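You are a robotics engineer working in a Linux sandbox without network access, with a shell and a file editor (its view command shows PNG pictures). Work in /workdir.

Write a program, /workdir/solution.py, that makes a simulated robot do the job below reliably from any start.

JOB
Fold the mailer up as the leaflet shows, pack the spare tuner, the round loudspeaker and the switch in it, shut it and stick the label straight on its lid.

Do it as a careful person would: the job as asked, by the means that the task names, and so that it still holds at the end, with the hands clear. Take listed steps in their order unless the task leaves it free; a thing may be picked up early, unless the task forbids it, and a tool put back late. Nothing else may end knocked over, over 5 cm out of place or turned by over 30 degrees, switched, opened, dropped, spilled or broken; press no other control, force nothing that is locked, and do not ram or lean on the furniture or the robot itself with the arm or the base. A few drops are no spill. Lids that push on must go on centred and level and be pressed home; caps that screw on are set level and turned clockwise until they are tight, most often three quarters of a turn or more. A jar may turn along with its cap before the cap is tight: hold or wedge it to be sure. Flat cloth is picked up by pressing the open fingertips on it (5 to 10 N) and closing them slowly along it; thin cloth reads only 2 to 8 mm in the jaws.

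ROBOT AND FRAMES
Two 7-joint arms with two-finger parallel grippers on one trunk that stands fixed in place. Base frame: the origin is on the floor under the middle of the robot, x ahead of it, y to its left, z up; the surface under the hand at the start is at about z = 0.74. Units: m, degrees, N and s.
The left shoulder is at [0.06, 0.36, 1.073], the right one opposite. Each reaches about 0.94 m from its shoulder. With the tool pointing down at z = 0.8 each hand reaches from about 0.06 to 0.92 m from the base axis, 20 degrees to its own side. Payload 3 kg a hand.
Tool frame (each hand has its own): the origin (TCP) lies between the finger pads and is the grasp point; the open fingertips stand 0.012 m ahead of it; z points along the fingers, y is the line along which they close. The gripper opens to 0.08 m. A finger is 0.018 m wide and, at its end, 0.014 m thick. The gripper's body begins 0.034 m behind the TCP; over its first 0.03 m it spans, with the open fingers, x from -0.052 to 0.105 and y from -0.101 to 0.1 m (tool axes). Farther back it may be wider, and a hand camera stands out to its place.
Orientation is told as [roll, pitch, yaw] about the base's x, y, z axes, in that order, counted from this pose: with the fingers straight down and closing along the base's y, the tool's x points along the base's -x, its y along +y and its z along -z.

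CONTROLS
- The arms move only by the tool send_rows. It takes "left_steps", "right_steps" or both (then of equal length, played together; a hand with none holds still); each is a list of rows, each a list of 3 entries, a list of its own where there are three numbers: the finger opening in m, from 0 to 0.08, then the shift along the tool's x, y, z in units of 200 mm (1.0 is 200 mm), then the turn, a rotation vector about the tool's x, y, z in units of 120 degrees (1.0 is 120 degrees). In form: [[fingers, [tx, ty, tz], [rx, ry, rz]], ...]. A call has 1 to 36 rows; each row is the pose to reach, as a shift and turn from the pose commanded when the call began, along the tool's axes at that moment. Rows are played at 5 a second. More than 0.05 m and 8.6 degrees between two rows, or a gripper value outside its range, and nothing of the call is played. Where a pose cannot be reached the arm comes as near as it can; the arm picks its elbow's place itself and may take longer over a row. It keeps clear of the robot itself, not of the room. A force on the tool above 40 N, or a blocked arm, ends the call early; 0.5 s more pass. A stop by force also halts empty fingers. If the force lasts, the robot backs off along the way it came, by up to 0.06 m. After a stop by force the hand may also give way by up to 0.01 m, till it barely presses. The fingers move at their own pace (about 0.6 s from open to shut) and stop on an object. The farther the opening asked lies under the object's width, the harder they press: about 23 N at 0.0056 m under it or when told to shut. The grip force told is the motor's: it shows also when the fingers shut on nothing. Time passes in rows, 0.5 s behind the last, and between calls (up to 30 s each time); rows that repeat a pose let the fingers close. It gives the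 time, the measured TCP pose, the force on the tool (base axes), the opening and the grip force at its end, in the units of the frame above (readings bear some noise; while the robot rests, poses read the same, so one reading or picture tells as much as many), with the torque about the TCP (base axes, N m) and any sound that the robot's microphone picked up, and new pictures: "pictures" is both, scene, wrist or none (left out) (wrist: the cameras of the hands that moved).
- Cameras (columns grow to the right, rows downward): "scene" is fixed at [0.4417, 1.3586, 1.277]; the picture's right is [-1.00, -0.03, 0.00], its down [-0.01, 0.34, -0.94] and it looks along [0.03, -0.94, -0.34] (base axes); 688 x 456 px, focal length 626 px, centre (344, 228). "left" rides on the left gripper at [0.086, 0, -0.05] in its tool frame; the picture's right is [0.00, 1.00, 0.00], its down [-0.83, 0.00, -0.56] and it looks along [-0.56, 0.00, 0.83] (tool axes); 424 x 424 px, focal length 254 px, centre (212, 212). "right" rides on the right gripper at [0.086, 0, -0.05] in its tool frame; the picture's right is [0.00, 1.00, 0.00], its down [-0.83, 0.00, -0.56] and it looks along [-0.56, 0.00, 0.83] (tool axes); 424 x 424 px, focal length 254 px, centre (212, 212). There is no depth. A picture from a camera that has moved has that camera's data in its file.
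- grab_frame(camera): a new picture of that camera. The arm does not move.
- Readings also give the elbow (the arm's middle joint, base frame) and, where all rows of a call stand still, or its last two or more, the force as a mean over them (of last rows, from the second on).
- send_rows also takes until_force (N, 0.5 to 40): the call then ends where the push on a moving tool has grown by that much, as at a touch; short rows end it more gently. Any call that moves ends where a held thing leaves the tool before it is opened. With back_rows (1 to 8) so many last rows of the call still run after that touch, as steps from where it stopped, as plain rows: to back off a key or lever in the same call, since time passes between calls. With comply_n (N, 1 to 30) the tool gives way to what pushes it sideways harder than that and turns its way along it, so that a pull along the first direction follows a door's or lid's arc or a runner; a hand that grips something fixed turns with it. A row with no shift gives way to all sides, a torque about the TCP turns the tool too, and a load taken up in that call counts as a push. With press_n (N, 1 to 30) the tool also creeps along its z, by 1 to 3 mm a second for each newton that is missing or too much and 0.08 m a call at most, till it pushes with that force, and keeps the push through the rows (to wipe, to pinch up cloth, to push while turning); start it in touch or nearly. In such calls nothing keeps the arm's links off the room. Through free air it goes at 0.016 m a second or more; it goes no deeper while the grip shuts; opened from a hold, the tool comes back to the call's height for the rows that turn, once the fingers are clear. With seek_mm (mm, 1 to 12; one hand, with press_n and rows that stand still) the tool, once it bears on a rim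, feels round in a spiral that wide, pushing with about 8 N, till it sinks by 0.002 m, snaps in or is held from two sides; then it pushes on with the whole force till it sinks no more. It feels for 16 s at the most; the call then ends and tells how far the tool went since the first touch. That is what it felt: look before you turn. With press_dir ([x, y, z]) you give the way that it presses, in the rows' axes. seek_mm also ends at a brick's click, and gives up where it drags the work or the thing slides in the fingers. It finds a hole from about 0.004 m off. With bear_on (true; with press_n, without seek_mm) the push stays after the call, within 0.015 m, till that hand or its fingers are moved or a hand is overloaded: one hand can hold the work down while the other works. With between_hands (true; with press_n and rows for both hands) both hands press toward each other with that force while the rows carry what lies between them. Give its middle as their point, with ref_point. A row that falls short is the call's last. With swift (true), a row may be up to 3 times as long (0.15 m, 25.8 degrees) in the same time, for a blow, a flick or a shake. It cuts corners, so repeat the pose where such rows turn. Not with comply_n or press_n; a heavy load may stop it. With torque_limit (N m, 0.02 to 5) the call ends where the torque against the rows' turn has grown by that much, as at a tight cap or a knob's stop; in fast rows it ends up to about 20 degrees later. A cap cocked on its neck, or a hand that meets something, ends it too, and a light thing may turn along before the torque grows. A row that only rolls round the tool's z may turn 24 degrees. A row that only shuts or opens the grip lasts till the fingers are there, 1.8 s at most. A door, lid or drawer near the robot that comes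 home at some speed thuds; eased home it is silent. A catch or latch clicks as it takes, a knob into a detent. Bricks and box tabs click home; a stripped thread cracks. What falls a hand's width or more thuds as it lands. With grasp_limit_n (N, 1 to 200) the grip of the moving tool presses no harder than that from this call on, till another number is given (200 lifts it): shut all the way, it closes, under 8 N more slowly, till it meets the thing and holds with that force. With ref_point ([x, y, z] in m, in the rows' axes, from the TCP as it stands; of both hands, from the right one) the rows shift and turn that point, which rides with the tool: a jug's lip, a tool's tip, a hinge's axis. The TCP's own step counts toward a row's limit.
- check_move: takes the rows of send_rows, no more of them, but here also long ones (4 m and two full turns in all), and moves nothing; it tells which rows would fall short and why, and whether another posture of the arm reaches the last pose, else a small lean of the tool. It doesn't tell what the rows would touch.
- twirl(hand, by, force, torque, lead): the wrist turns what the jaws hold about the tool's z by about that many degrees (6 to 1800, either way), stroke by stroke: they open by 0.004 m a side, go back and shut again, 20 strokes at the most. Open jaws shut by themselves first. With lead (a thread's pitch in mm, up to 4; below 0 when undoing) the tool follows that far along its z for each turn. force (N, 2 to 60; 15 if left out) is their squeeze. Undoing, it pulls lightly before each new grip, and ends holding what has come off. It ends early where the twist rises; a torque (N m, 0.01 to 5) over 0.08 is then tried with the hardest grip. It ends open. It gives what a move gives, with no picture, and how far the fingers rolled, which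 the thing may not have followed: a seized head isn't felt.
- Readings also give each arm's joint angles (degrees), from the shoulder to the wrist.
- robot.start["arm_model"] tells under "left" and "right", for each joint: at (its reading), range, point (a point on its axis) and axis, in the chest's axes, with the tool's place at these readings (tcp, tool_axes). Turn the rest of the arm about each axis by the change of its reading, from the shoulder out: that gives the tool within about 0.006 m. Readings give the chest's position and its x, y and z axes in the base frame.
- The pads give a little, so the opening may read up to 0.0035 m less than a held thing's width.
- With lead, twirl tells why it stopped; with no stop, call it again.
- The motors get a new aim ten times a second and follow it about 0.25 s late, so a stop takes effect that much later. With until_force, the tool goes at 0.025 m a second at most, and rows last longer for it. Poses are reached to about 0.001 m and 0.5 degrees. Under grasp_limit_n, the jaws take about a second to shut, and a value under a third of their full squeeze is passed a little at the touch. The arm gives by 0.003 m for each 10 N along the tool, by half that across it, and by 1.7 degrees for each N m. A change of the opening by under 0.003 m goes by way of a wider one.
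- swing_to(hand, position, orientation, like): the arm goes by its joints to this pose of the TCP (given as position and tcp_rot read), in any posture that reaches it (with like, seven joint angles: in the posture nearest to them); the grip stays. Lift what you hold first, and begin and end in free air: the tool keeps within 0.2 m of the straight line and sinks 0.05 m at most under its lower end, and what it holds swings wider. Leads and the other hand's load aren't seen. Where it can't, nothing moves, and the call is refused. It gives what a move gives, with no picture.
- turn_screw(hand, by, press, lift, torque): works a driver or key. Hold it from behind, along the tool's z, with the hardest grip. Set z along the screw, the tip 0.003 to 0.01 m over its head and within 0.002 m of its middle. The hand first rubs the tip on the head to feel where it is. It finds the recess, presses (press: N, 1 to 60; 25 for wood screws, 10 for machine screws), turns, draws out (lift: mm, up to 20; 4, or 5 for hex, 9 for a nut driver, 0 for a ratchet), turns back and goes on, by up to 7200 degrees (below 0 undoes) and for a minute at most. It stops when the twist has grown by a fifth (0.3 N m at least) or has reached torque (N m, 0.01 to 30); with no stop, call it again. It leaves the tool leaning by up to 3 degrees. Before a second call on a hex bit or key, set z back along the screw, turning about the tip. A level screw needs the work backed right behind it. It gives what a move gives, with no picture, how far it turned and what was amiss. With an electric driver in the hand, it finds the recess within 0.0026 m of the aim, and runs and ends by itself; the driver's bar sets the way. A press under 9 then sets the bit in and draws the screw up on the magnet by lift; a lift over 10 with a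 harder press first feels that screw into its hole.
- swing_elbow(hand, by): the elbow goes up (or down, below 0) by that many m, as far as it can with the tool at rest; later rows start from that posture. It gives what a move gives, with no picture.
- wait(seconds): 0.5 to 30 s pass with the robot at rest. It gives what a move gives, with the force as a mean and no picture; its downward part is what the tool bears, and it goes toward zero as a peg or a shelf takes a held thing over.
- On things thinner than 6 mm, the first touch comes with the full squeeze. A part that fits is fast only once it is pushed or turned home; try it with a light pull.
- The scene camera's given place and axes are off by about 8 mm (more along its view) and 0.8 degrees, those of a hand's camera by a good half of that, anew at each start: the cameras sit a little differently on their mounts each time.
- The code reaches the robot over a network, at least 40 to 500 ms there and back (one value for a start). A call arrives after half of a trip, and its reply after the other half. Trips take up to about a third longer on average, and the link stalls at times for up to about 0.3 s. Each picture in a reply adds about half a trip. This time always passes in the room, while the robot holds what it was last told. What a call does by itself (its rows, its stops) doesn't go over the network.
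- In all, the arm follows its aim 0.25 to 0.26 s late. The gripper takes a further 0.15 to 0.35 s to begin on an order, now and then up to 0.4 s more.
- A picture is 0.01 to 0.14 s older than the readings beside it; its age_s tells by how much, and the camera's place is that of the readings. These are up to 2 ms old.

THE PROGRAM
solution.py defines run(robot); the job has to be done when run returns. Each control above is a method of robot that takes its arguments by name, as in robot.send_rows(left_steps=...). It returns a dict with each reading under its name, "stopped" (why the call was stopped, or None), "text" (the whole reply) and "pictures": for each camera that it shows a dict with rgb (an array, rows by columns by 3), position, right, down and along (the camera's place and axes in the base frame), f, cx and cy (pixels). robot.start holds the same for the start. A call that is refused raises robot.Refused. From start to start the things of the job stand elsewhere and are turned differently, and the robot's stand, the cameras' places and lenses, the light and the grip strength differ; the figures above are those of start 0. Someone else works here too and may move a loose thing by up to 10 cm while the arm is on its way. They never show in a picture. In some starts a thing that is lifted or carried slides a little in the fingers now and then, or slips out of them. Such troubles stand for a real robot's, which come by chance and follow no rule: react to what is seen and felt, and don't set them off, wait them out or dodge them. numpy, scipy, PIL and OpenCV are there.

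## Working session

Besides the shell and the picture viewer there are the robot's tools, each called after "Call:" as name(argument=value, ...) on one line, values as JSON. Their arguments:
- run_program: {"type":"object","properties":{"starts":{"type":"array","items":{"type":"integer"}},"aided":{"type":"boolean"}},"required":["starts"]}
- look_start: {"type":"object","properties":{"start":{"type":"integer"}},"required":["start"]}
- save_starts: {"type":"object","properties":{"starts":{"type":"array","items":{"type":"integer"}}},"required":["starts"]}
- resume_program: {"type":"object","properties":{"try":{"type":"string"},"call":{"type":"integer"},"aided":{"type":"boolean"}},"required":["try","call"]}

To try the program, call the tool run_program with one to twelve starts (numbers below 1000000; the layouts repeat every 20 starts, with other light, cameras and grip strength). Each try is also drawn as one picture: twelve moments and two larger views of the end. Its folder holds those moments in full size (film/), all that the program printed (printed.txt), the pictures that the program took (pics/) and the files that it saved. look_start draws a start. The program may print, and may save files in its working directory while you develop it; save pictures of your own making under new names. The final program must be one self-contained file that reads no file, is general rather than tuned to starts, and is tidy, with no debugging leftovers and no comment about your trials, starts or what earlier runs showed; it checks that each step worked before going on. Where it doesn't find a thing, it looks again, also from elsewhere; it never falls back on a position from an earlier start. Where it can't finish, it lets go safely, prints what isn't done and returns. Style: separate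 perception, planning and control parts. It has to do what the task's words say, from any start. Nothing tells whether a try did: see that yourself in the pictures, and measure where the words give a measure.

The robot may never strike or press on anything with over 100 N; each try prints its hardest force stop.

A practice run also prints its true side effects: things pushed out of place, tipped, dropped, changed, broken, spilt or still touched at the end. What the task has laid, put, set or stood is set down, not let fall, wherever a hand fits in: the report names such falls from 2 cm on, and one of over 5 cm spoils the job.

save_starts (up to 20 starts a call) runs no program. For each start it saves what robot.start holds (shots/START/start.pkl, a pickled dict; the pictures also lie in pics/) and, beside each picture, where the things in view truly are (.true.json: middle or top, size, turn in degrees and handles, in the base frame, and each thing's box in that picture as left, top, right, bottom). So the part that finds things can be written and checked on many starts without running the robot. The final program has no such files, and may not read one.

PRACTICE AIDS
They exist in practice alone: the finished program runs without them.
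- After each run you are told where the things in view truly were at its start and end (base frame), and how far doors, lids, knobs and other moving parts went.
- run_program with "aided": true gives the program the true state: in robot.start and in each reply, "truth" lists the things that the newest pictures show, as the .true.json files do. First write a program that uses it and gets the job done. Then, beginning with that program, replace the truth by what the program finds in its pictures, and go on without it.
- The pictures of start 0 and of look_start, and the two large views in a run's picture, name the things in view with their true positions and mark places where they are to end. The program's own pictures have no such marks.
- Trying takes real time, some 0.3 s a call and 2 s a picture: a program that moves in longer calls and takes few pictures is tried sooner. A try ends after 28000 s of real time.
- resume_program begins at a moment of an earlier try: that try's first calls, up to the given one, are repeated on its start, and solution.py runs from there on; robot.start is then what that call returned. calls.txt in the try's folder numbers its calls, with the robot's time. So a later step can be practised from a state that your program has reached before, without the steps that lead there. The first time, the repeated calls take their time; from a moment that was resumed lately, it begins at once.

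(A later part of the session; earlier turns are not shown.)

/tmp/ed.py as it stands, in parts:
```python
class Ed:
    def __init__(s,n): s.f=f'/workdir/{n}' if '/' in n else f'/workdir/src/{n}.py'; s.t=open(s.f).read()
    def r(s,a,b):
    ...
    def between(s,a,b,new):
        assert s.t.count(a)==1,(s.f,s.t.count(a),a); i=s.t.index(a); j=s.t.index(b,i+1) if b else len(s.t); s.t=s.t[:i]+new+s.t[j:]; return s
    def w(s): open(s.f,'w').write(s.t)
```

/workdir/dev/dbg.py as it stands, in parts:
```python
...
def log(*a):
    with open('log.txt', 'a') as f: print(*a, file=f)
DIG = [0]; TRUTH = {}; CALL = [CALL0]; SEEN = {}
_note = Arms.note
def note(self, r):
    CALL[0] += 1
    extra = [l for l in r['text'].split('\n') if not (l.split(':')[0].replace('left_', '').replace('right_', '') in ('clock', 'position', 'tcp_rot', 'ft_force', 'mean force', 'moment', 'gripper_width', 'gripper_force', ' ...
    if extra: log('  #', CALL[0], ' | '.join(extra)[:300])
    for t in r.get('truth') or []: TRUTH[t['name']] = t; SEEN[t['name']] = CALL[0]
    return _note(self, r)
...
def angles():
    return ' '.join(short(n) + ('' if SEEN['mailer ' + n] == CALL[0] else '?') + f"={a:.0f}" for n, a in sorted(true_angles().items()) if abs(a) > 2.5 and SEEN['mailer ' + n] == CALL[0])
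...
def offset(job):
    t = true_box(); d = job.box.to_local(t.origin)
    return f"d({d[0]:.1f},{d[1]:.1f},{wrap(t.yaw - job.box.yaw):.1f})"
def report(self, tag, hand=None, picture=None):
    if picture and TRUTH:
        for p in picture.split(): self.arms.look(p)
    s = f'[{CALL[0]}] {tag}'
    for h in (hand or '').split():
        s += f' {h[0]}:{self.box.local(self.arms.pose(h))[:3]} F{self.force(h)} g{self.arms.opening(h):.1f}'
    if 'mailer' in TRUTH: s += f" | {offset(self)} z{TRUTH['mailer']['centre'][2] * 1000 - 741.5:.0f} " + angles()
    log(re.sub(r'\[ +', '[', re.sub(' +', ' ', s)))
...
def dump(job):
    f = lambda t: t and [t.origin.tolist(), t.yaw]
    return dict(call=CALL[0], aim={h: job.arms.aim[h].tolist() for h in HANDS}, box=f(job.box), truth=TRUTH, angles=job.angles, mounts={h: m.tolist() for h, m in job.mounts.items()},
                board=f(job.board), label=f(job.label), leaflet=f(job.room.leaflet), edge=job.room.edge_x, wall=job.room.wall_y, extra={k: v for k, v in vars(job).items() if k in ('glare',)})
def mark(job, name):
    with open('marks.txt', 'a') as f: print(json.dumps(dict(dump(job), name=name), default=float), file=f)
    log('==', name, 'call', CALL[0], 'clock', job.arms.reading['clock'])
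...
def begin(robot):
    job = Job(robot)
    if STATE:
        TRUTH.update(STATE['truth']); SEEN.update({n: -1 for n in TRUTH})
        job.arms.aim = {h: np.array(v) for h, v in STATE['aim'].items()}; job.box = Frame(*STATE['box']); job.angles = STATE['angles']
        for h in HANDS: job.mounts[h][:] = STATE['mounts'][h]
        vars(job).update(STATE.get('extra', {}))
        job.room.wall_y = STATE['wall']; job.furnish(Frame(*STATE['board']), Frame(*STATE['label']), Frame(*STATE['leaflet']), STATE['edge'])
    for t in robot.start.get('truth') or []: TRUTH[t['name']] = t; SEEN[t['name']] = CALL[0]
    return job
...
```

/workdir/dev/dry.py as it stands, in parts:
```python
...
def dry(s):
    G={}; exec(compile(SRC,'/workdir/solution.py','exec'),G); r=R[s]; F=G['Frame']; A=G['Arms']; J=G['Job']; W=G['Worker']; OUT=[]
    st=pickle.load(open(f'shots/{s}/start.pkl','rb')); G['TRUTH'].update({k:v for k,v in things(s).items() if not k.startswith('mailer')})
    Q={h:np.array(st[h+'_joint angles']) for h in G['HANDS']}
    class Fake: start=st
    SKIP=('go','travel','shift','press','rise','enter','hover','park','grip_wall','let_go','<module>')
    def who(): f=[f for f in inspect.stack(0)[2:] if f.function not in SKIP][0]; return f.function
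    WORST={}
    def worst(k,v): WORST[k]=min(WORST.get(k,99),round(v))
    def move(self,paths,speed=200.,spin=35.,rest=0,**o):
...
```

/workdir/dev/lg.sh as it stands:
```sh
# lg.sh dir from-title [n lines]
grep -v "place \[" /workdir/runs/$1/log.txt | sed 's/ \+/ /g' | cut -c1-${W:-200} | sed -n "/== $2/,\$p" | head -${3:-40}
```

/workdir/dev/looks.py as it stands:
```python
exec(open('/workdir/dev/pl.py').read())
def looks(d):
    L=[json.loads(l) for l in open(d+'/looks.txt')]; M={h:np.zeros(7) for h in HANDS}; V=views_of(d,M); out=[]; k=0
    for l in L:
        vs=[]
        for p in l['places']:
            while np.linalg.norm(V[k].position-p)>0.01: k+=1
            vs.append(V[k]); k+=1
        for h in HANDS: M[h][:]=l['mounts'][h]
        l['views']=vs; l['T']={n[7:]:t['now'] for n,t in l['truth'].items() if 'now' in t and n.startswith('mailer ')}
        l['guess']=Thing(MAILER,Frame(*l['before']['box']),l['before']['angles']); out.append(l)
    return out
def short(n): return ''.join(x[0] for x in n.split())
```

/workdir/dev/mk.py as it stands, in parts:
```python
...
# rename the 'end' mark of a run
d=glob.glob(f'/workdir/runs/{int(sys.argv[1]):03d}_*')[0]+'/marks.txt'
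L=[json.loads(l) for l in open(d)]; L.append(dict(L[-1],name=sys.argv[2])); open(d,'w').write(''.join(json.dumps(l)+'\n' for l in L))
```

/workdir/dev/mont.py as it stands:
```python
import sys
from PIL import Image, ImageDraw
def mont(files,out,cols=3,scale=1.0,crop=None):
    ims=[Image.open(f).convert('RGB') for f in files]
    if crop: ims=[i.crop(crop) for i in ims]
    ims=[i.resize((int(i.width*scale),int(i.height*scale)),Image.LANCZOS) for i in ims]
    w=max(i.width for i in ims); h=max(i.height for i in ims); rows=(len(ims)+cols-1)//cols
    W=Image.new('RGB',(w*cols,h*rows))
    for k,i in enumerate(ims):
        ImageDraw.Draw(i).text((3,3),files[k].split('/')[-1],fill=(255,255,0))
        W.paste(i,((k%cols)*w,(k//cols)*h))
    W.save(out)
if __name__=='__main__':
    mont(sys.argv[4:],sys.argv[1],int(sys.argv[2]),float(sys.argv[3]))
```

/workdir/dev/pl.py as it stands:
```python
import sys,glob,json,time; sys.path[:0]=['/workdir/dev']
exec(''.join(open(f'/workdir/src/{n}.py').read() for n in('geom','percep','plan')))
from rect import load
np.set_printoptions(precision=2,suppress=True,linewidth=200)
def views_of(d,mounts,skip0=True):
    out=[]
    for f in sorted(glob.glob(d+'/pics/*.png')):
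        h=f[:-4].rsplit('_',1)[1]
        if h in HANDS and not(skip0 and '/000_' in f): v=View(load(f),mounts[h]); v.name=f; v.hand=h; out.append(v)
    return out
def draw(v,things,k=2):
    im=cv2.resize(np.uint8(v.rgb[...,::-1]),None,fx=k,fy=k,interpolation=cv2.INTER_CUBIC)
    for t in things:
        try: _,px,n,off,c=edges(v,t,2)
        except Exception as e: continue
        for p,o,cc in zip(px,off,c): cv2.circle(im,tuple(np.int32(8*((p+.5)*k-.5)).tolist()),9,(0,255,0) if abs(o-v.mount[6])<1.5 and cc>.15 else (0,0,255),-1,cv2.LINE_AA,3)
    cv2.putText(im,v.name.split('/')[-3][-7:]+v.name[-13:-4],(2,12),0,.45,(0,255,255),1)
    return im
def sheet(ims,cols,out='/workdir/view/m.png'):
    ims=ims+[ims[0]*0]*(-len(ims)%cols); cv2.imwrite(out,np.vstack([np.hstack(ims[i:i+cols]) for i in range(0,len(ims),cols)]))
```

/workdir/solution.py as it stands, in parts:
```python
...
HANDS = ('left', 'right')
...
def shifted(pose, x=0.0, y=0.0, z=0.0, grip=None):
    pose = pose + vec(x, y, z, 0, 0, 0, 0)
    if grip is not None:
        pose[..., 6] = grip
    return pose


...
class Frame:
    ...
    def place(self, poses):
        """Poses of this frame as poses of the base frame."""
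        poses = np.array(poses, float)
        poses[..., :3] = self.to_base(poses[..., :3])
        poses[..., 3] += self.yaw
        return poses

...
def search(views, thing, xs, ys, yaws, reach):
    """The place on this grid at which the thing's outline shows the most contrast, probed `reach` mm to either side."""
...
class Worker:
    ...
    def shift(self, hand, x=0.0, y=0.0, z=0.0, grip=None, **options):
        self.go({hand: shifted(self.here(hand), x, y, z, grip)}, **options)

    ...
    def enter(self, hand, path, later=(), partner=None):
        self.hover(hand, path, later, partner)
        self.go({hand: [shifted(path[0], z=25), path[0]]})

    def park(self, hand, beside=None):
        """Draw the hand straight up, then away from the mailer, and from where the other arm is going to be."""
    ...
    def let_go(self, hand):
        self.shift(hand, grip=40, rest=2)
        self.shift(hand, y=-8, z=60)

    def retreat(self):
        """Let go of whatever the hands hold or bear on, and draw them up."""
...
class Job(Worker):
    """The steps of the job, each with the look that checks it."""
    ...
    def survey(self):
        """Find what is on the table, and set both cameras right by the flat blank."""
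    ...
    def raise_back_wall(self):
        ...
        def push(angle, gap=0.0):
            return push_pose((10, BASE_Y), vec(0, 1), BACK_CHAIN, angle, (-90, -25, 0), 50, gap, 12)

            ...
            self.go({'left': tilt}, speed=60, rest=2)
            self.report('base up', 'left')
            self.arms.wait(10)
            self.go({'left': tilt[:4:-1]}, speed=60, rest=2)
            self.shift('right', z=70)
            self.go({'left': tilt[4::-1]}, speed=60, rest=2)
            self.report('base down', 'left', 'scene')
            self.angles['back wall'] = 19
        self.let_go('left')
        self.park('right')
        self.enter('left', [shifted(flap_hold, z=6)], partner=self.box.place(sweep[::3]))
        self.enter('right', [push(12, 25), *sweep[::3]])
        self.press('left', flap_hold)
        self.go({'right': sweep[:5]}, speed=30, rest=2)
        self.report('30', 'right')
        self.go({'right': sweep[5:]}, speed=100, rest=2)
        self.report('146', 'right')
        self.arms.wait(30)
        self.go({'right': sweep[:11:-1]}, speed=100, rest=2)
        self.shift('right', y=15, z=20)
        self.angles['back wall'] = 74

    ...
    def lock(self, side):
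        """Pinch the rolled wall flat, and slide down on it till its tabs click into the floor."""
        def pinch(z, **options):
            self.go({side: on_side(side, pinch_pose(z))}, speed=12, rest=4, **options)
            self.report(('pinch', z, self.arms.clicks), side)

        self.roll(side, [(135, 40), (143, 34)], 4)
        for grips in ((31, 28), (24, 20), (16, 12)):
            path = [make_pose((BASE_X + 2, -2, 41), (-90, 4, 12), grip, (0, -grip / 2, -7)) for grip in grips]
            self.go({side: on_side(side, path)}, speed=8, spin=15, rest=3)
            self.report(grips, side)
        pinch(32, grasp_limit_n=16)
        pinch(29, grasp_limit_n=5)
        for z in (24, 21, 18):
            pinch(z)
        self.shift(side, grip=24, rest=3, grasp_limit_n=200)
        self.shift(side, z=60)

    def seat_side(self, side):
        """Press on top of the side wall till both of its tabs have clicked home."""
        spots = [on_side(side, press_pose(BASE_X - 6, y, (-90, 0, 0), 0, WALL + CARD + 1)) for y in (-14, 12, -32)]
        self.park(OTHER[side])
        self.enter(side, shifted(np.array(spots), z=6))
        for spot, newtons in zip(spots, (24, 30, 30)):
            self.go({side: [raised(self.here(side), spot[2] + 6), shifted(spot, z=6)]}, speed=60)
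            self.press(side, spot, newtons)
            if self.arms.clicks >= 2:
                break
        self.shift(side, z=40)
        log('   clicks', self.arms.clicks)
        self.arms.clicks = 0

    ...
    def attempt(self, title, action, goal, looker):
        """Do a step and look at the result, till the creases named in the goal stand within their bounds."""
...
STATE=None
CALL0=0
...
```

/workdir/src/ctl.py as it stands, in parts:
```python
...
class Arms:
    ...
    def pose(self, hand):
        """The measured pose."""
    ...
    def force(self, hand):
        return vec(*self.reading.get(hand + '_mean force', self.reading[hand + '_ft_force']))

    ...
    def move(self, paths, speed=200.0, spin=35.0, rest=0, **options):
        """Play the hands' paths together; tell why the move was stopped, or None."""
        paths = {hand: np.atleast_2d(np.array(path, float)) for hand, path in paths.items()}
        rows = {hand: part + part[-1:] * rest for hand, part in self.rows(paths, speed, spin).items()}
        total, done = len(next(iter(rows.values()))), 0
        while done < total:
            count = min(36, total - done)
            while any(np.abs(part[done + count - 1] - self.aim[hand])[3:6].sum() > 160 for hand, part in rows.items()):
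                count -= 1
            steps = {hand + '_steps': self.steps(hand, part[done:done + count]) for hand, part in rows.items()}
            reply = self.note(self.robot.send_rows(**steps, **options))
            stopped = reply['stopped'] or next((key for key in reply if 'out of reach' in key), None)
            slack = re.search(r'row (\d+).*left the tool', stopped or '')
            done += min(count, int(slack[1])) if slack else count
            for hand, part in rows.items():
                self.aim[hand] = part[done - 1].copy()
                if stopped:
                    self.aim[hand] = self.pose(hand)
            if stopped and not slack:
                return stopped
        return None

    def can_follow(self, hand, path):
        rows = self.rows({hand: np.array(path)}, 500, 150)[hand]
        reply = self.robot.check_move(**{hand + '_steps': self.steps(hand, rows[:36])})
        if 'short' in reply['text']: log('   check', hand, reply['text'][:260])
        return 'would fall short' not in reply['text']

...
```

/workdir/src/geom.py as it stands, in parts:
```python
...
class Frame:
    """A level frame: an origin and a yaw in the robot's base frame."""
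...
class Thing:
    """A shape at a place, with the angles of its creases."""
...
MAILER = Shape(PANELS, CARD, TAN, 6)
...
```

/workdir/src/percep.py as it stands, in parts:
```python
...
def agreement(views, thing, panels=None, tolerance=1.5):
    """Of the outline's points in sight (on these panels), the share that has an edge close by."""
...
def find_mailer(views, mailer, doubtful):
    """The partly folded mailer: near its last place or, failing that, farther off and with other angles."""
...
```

View /workdir/runs/067_start10/film.png

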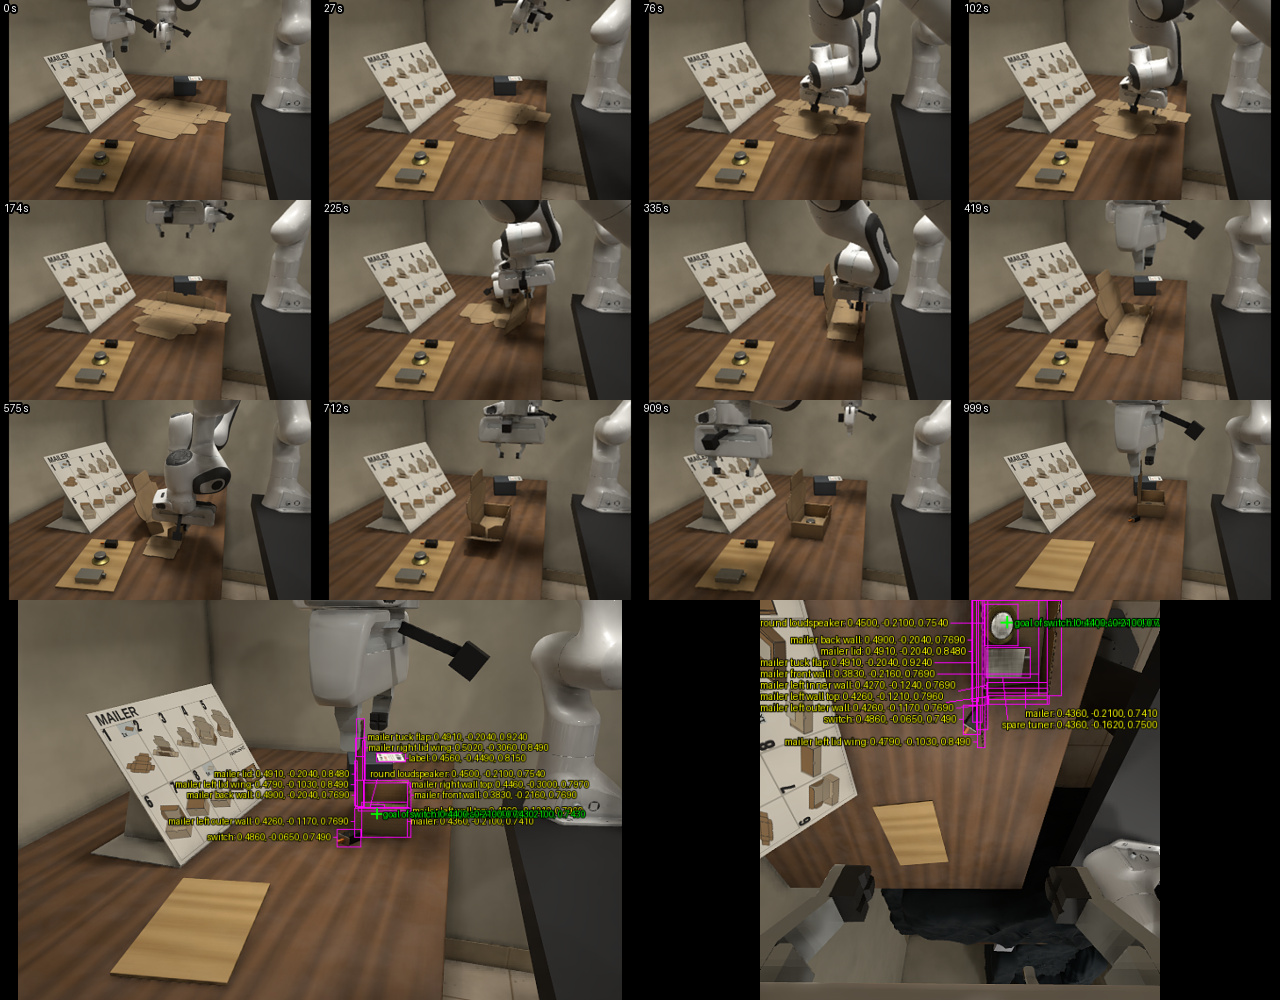

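```bash
cd /workdir && cat dev/ed.py && cp -r src old/src_0110 && cat > dev/build.py <<'E'
import sys,json,glob
# build.py tail.py [until=title] [run:start:title ...]
tail=sys.argv[1]; sts=[]; until=None
for a in sys.argv[2:]:
    if a.startswith('until='): until=a[6:]; continue
    r,s,t=a.split(':'); d=glob.glob(f'/workdir/runs/{int(r):03d}_start{s}')+glob.glob(f'/workdir/runs/{int(r):03d}_start{s}_*'); d=d[0]
    st=[json.loads(l) for l in open(d+'/marks.txt') if t in json.loads(l)['name']][0]; sts.append(st)
    print('resume',d.replace('/workdir/',''),st['call'],st['name'])
parts=[open(f'/workdir/src/{n}.py').read() for n in('geom','percep','plan','ctl','steps')]
src=''.join(parts)+f'\nSTATES={sts!r}\nUNTIL={until!r}\n'+open('/workdir/dev/dbg.py').read()+open(tail).read()
compile(src,'s','exec'); open('/workdir/solution.py','w').write(src)
E
cat > dev/t1.py <<'E'
def run(robot):
    job = begin(robot); steps = job.steps(); names = [s[0] for s in steps]
    try:
        if not STATE:
            job.survey()
            if TRUTH: log('   survey', offset(job))
        for s in steps[names.index(STATE['name']) if STATE else 0:]:
            mark(job, s[0])
            if UNTIL and UNTIL in s[0]: return
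            job.attempt(*s)
        mark(job, 'end')
    except Trouble as e:
        log('GAVE UP', e)
    job.retreat()
E
python - <<'E'
import re
s=open('/workdir/dev/dbg.py').read()
s=s.replace("CALL = [CALL0]","CALL = [0]; STATE = {}")
s=s.replace("    job = Job(robot)\n    if STATE:","""    job = Job(robot)
    if robot.start['clock'] > 5:
        STATE.update(min(STATES, key=lambda s: sum(np.linalg.norm(np.array(s['aim'][h][:3]) - job.arms.aim[h][:3]) for h in HANDS) + abs(s.get('clock', robot.start['clock']) - robot.start['clock']))); CALL[0] = STATE['call']""")
s=s.replace("return dict(call=CALL[0],","return dict(call=CALL[0], clock=job.arms.reading['clock'],")
open('/workdir/dev/dbg.py','w').write(s)
exec(open('/workdir/dev/ed.py').read())
Ed('ctl').between("        total, done = len(next","    def can_follow",'''        while (count := min(36, *map(len, rows.values()))):
            while any(np.abs(part[count - 1] - self.aim[hand])[3:6].sum() > 160 for hand, part in rows.items()):
                count -= 1
            steps = {hand + '_steps': self.steps(hand, part[:count]) for hand, part in rows.items()}
            reply = self.note(self.robot.send_rows(**steps, **options))
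            stopped = reply['stopped'] or next((key for key in reply if 'out of reach' in key), None)
            slack = re.search(r'row (\\d+).*left the tool', stopped or '')
            count = min(count, int(slack[1])) if slack else count
            for hand, part in rows.items():
                self.aim[hand] = part[count - 1].copy()
                if stopped:
                    self.aim[hand] = self.pose(hand)
            if slack:
                rows = self.rows({hand: part[count - 1:] for hand, part in rows.items()}, speed, spin)
            elif stopped:
                return stopped
            else:
                rows = {hand: part[count:] for hand, part in rows.items()}
        return None

''').w()
Ed('steps').between("        for z in (24, 21, 18):","    def seat_side",'''        depth = 24.0
        for _ in range(9):
            pinch(depth)
            if self.arms.clicks >= 2:
                break
            depth -= np.clip(0.35 * (34 - self.force(side)[2]), -1, 3)
        locked = self.arms.clicks > 0
        self.shift(side, z=4, speed=12)
        self.shift(side, grip=24 if locked else 70, rest=3, grasp_limit_n=200)
        self.shift(side, z=60)

''').r("""        self.let_go('left')
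        self.park('right')
        self.enter('left', [shifted(flap_hold, z=6)], partner=self.box.place(sweep[::3]))
        self.enter('right', [push(12, 25), *sweep[::3]])
""","""        self.let_go('left')
        self.report('let go', 'left', 'scene')
        self.park('right')
        self.report('parked', 'left', 'scene')
        self.enter('left', [shifted(flap_hold, z=6)], partner=self.box.place(sweep[::3]))
        self.report('left in', 'left', 'scene')
        self.enter('right', [push(12, 25), *sweep[::3]])
        self.report('right in', 'right', 'scene')
""").w()
E
sed -n '/def move/,/def can_follow/p' src/ctl.py | head -12; python dev/build.py dev/t1.py "until=press the right" "67:12:close the right" "67:0:close the right"
```

```text
class Ed:
    def __init__(s,n): s.f=f'/workdir/{n}' if '/' in n else f'/workdir/src/{n}.py'; s.t=open(s.f).read()
    def r(s,a,b):
        assert s.t.count(a)==1,(s.f,s.t.count(a),a); s.t=s.t.replace(a,b); return s
    def between(s,a,b,new):
        assert s.t.count(a)==1,(s.f,s.t.count(a),a); i=s.t.index(a); j=s.t.index(b,i+1) if b else len(s.t); s.t=s.t[:i]+new+s.t[j:]; return s
    def w(s): open(s.f,'w').write(s.t)
    def move(self, paths, speed=200.0, spin=35.0, rest=0, **options):
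        """Play the hands' paths together; tell why the move was stopped, or None."""
        paths = {hand: np.atleast_2d(np.array(path, float)) for hand, path in paths.items()}
        rows = {hand: part + part[-1:] * rest for hand, part in self.rows(paths, speed, spin).items()}
        while (count := min(36, *map(len, rows.values()))):
            while any(np.abs(part[count - 1] - self.aim[hand])[3:6].sum() > 160 for hand, part in rows.items()):
                count -= 1
            steps = {hand + '_steps': self.steps(hand, part[:count]) for hand, part in rows.items()}
            reply = self.note(self.robot.send_rows(**steps, **options))
            stopped = reply['stopped'] or next((key for key in reply if 'out of reach' in key), None)
            slack = re.search(r'row (\d+).*left the tool', stopped or '')
            count = min(count, int(slack[1])) if slack else count
resume runs/067_start12 226 close the right side
resume runs/067_start0 218 close the right side
```

Call:
resume_program(try="runs/067_start12", call=226, aided=true)

```text
start 12: the program ran to its end; ended at 658 s after 22 calls; force stops 1, the hardest at 40 N; side effects: none; picture: runs/068_start12/film.png
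truly, at the start (base frame, m): mailer middle [0.318, -0.031, 0.741], turned -105.0 degrees; spare tuner middle [0.32, 0.278, 0.753], turned -85.0 degrees; mailer inside top [0.321, -0.032, 0.743], turned -105.0 degrees; round loudspeaker middle [0.308, 0.358, 0.757], turned -175.0 degrees; switch middle [0.299, 0.437, 0.755], turned -175.0 degrees; mailer lid middle [0.472, -0.073, 0.741], turned to -0.0 degrees (shut 90.0, open 0.0); mailer left lid wing middle [0.5, 0.025, 0.741], turned to 0.0 degrees (shut 90.0, open 0.0); mailer tuck flap middle [0.546, -0.093, 0.741], turned to -0.0 degrees (shut 90.0, open 0.0); mailer back wall middle [0.396, -0.053, 0.741], turned to -0.0 degrees (shut 90.0, open 0.0); mailer left back ear middle [0.424, 0.057, 0.741], turned to 0.0 degrees (shut 90.0, open 0.0); mailer right lid wing middle [0.447, -0.172, 0.741], turned to 0.0 degrees (shut 90.0, open 0.0); mailer right back ear middle [0.365, -0.162, 0.741], turned to 0.0 degrees (shut 90.0, open 0.0); mailer leaflet middle [0.735, 0.023, 0.873], turned -82.0 degrees; mailer left outer wall middle [0.349, 0.085, 0.741], turned to -0.0 degrees (shut 90.0, open 0.0); mailer left wall top middle [0.357, 0.115, 0.741], turned to 0.0 degrees (shut 90.0, open 0.0); mailer right outer wall middle [0.286, -0.148, 0.741], turned to -0.0 degrees (shut 90.0, open 0.0)
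truly, at the end (base frame, m): mailer middle [0.326, -0.034, 0.742], turned -106.0 degrees; spare tuner middle [0.32, 0.278, 0.753], turned -85.0 degrees; mailer inside top [0.33, -0.035, 0.743], turned -106.0 degrees; round loudspeaker middle [0.308, 0.358, 0.757], turned -175.0 degrees; switch middle [0.299, 0.437, 0.755], turned -175.0 degrees; label middle [0.33, -0.374, 0.815], turned -106.0 degrees; order board middle [0.308, 0.358, 0.743], turned -175.0 degrees; mailer leaflet middle [0.735, 0.023, 0.873], turned -82.0 degrees; mailer left lid wing middle [0.509, 0.02, 0.742], turned to 0.2 degrees (shut 90.0, open 0.0); mailer lid middle [0.48, -0.078, 0.742], turned to 0.0 degrees (shut 90.0, open 0.0); mailer tuck flap middle [0.553, -0.099, 0.742], turned to 0.0 degrees (shut 90.0, open 0.0); mailer back wall middle [0.404, -0.056, 0.742], turned to -0.0 degrees (shut 90.0, open 0.0); mailer left back ear middle [0.433, 0.053, 0.742], turned to 0.1 degrees (shut 90.0, open 0.0); mailer left inner wall middle [0.376, 0.141, 0.742], turned to 0.1 degrees (shut 90.0, open 0.0); mailer right lid wing middle [0.453, -0.176, 0.742], turned to 0.1 degrees (shut 90.0, open 0.0); mailer right back ear middle [0.371, -0.165, 0.742], turned to 0.0 degrees (shut 90.0, open 0.0)
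truly, parts that move: mailer lid turns from 90 (shut) to 0 (open) degrees: -0 at the start, -0 to 0.1 on the way, 0 at the end; mailer left lid wing turns from 90 (shut) to 0 (open) degrees: 0 at the start, 0 to 0.3 on the way, 0.2 at the end; mailer tuck flap turns from 90 (shut) to 0 (open) degrees: -0 at the start, -0 to -0 on the way, 0 at the end; mailer back wall turns from 90 (shut) to 0 (open) degrees: -0 at the start, -0.1 to -0 on the way, -0 at the end; mailer left back ear turns from 90 (shut) to 0 (open) degrees: 0 at the start, 0 to 0.1 on the way, 0.1 at the end; mailer right lid wing turns from 90 (shut) to 0 (open) degrees: 0 at the start, 0 to 0.1 on the way, 0.1 at the end; mailer right back ear turns from 90 (shut) to 0 (open) degrees: 0 at the start, 0 to 0.1 on the way, 0 at the end; mailer left outer wall turns from 90 (shut) to 0 (open) degrees: -0 at the start, -0.1 to -0 on the way, -0 at the end
```

```bash
cd /workdir; d=$(ls -d runs/* | tail -1); echo $d; cut -c1-170 $d/log.txt | tail -14 | sed 's/ \(fw\|lbe\|lfe\)=[0-9]*//g'
```

```text
runs/068_start12
== close the right side call 226 clock 614.6
     place [465.  15. 740. -90.] cost 0.2 crowd 0.0 [1.3 1.1 0.4]
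[231] gripped r:[61.7 -54. 41.7] F[0.1 0.1 0.1] g0.1 | d(124.9,-169.0,-15.3) z0 
TROUBLE the right hand does not hold the wall [-11.6 -34.5   0.3 154.2   0.2  60.5  -0.2] [ 20.3  36.2  27.1 117.2 -36.3  46.6 -16. ]
[240] LOCATED 0.13 d(78.5,-80.9,-30.7) tf=0/-17 bw=-0/64/95 rbe=0/95 row=0/82/74-0/95 BAD BOX
[248] LOCATED 0.16 d(181.9,-89.6,-27.9) l=0/23 bw=-0/53/95 rbe=0/95 row=0/15/34-0/95 BAD BOX
GAVE UP the mailer is not to be made out
```

```bash
cd /workdir && diff <(head -75 runs/067_start12/calls.txt) <(head -75 runs/068_start12/calls.txt) | head -20; W=170 sh dev/lg.sh 067_start12 'raise the front' 18; for s in 0 10 16; do grep "edge\|prised\|released" runs/067_start$s/log.txt | cut -c1-130; done; ls runs/068_start12/film
```

```text
8,75c8,75
< 8 12.0 s swing_to
< 9 13.9 s swing_to
< 10 15.0 s wait
< 11 15.1 s grab_frame
< 12 17.7 s swing_to
< 13 18.8 s wait
< 14 18.9 s grab_frame
< 15 21.3 s swing_to
< 16 22.4 s wait
< 17 22.4 s grab_frame
< 18 25.8 s swing_to
< 19 27.8 s swing_to
< 20 28.9 s wait
< 21 29.0 s grab_frame
< 22 31.6 s swing_to
< 23 32.8 s wait
< 24 32.8 s grab_frame
< 25 35.4 s swing_to
< 26 36.4 s wait
== raise the front wall call 27 clock 36.4
 lifter [(9.1, 'left', -55, -90), (11.7, 'left', -40, 90), (15.8, 'left', -28, -90)]
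 lifter left -55 -90
 posture right [ -57. 33. 107. 134. -19. 63. -100.] strain 2.8 [0. 0. 0. 0. 0. 0. 0.1 0. 0.1 0. ]
 posture left [ 62. -34. 0. 158. 0. 56. 47.] strain 2.1 [1.4 0. 0.2 0. 0. 0. 0.4 0.1 0. 0. ]
[35] pressed r:[-27.6 29.5 16.5] F[5.5 -2.2 26.6] g79.9 | d(0.1,-1.0,0.6) z-0 
[38] pressed l:[-55.4 -122.1 12.4] F[-0.6 0. 2.7] g0.0 | d(-0.0,-0.9,0.6) z-0 
[39] edge l:[-55.1 -118.4 12.3] F[0.7 -8.7 5.1] g0.0 | d(-0.0,-0.9,0.6) z-0 
[40] edge l:[-55.9 -117.2 12.4] F[-0.6 -15. 6.9] g0.0 | d(-0.3,0.2,0.5) z-0 
[41] edge l:[-56.2 -116.1 12.4] F[-0.9 -18.3 7.7] g0.0 | d(-0.5,1.3,0.4) z-0 
[42] prised l:[-56.4 -102.7 46.8] F[-3. -18. 7.] g0.0 | d(-1.0,2.7,0.2) z-0 fw=38
[43] released l:[-55.6 -121.7 28.4] F[-0.5 0.4 -0.2] g0.0 | d(-1.0,2.7,0.2) z-0 fw=14
 posture right [ -53. 29. 96. 126. -25. 64. -107.] strain 2.2 [0. 0. 0. 0. 0. 0. 0.1 0. 0.1 0. ]
[51] pressed r:[-27.3 131.8 16.1] F[6.2 -3.7 19.1] g79.9 | d(-0.8,2.1,0.4) z0 
 posture left [ 63. -34. 0. 159. 0. 56. 47.] strain 2.2 [1.4 0. 0.2 0. 0. 0. 0.4 0.1 0. 0. ]
[56] over l:[-54.7 -27.9 45.2] F[-0.5 -2.3 5.3] g0.0 | d(-1.7,4.5,0.5) z-0 fw=136
[70] LOCATED 0.85 d(0.3,-1.1,0.6) fw=81/83
== raise the back wall call 70 clock 164.8
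[44] edge r:[27.3 -117.8 12.2] F[-1.6 -6.8 2.7] g0.0 | d(-0.5,-0.7,0.0) z-0 
[45] edge r:[27.3 -117.7 12.3] F[-0.1 -11.5 2.2] g0.0 | d(-0.5,-0.7,0.0) z-0 
[46] edge r:[27.3 -117.6 12.3] F[-0.4 -17.5 1.8] g0.0 | d(-0.4,-0.6,-0.0) z-0 
[47] edge r:[27.3 -117.5 12.3] F[0.7 -20.3 1.2] g0.0 | d(-0.3,-0.5,0.0) z-0 
[48] prised r:[27.5 -104.5 48.1] F[-2.8 -18.3 8.8] g0.0 | d(-0.2,0.1,0.1) z-0 fw=40
[49] released r:[27.8 -123. 28.5] F[-0.1 -0.2 0.1] g0.0 | d(-0.1,0.1,0.2) z-0 fw=16
[43] edge r:[-55.4 -117.9 12.3] F[0.8 -8.3 6.4] g0.2 | d(0.4,-0.6,0.6) z-0 
[44] edge r:[-55.5 -117.5 12.4] F[1.1 -20.8 8. ] g0.2 | d(0.6,0.1,0.5) z-0 
[45] prised r:[-56.1 -103.2 48.5] F[-1.7 -13.4 6.7] g0.2 | d(0.7,1.0,0.1) z-0 fw=40
[46] released r:[-55.4 -122.5 28.1] F[0.4 -1.6 -0.4] g0.2 | d(0.8,1.0,0.2) z-0 fw=16
[43] edge r:[27.6 -117.7 12.4] F[1.1 -9.5 1.6] g0.1 | d(-0.2,-0.2,-0.6) z-0 
[44] edge r:[27.8 -117.2 12.4] F[0.5 -16.3 5. ] g0.1 | d(0.0,0.2,-0.3) z-0 
[45] edge r:[28. -115.8 12.4] F[2.8 -17.7 2.8] g0.1 | d(0.1,1.3,-0.4) z-0 
[46] edge r:[28. -114.9 12.4] F[2.5 -19. 3.5] g0.1 | d(0.3,2.3,-0.5) z-0 
[47] prised r:[27.8 -101. 49.5] F[-2. -15.2 7.8] g0.1 | d(0.5,2.7,-0.3) z-0 fw=41
[48] released r:[28.8 -120.2 28.6] F[0.1 -0.1 1.1] g0.1 | d(0.4,2.6,-0.4) z-0 fw=16
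00_0s.png
01_19s.png
02_69s.png
03_86s.png
04_112s.png
05_159s.png
06_207s.png
07_277s.png
08_350s.png
09_452s.png
10_566s.png
11_658s.png
```

```bash
cd /workdir && head -12 runs/068_start12/calls.txt; wc -l runs/068_start12/calls.txt runs/067_start12/calls.txt; python dev/mont.py view/m.png 3 0.6 runs/068_start12/film/0[2-7]*.png
```

```text
1 1.6 s swing_to
2 2.7 s wait
3 2.8 s grab_frame
4 3.7 s send_rows
5 6.3 s swing_to
6 7.4 s wait
7 7.5 s grab_frame
8 11.9 s swing_to
9 14.6 s swing_to
10 15.6 s wait
11 15.7 s grab_frame
12 19.1 s swing_to
  248 runs/068_start12/calls.txt
  293 runs/067_start12/calls.txt
  541 total
```

View /workdir/view/m.png

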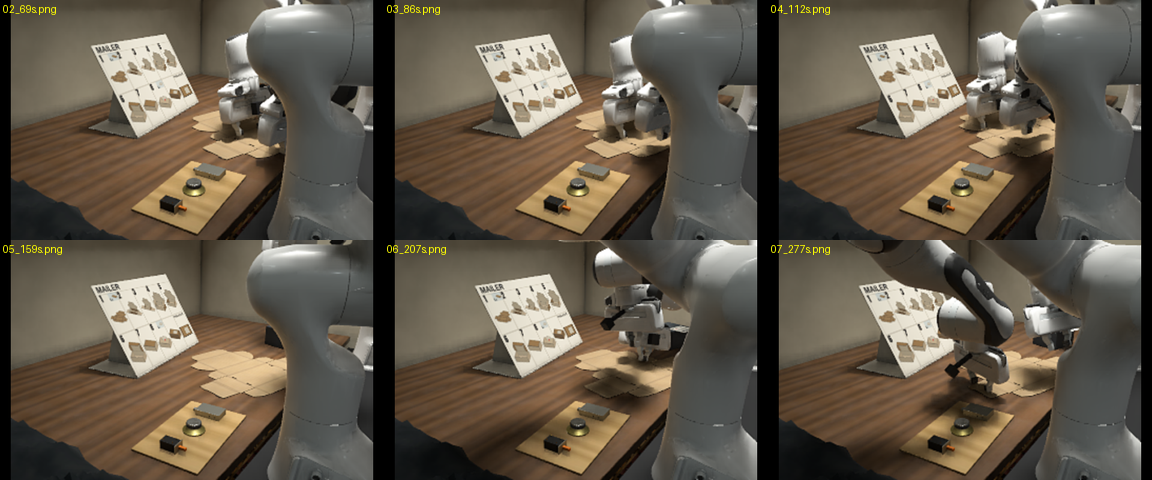

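```bash
cd /workdir && cat > dev/t3.py <<'E'
exec(open('/workdir/dev/looks.py').read())
ims=[]
L=looks('/workdir/runs/067_start16'); l=L[-2]
ims+=[draw(v,[],1) for v in l['views']]
for s,k in ((0,1),(12,1)):
    l=looks(f'/workdir/runs/067_start{s}')[k]
    f=find_mailer(l['views'],l['guess'],l['before']['doubtful']); print(s,l['before']['doubtful'],{short(n):round(a) for n,a in f.angles.items()},agreement(l['views'],f), agreement(l['views'],Thing(MAILER,Frame(*l['true']),l['T'])))
    ims+=[draw(v,[f],1) for v in l['views']]
sheet(ims,3)
E
python dev/t3.py
```

```text
0 ['back wall'] {'fw': 82, 'bw': 118, 'l': -2, 'tf': 0} 0.7018633540372671 0.7032590051457976
12 ['back wall'] {'fw': 84, 'bw': -29, 'l': 44, 'tf': -20} 0.5940409683426443 0.1958041958041958
```

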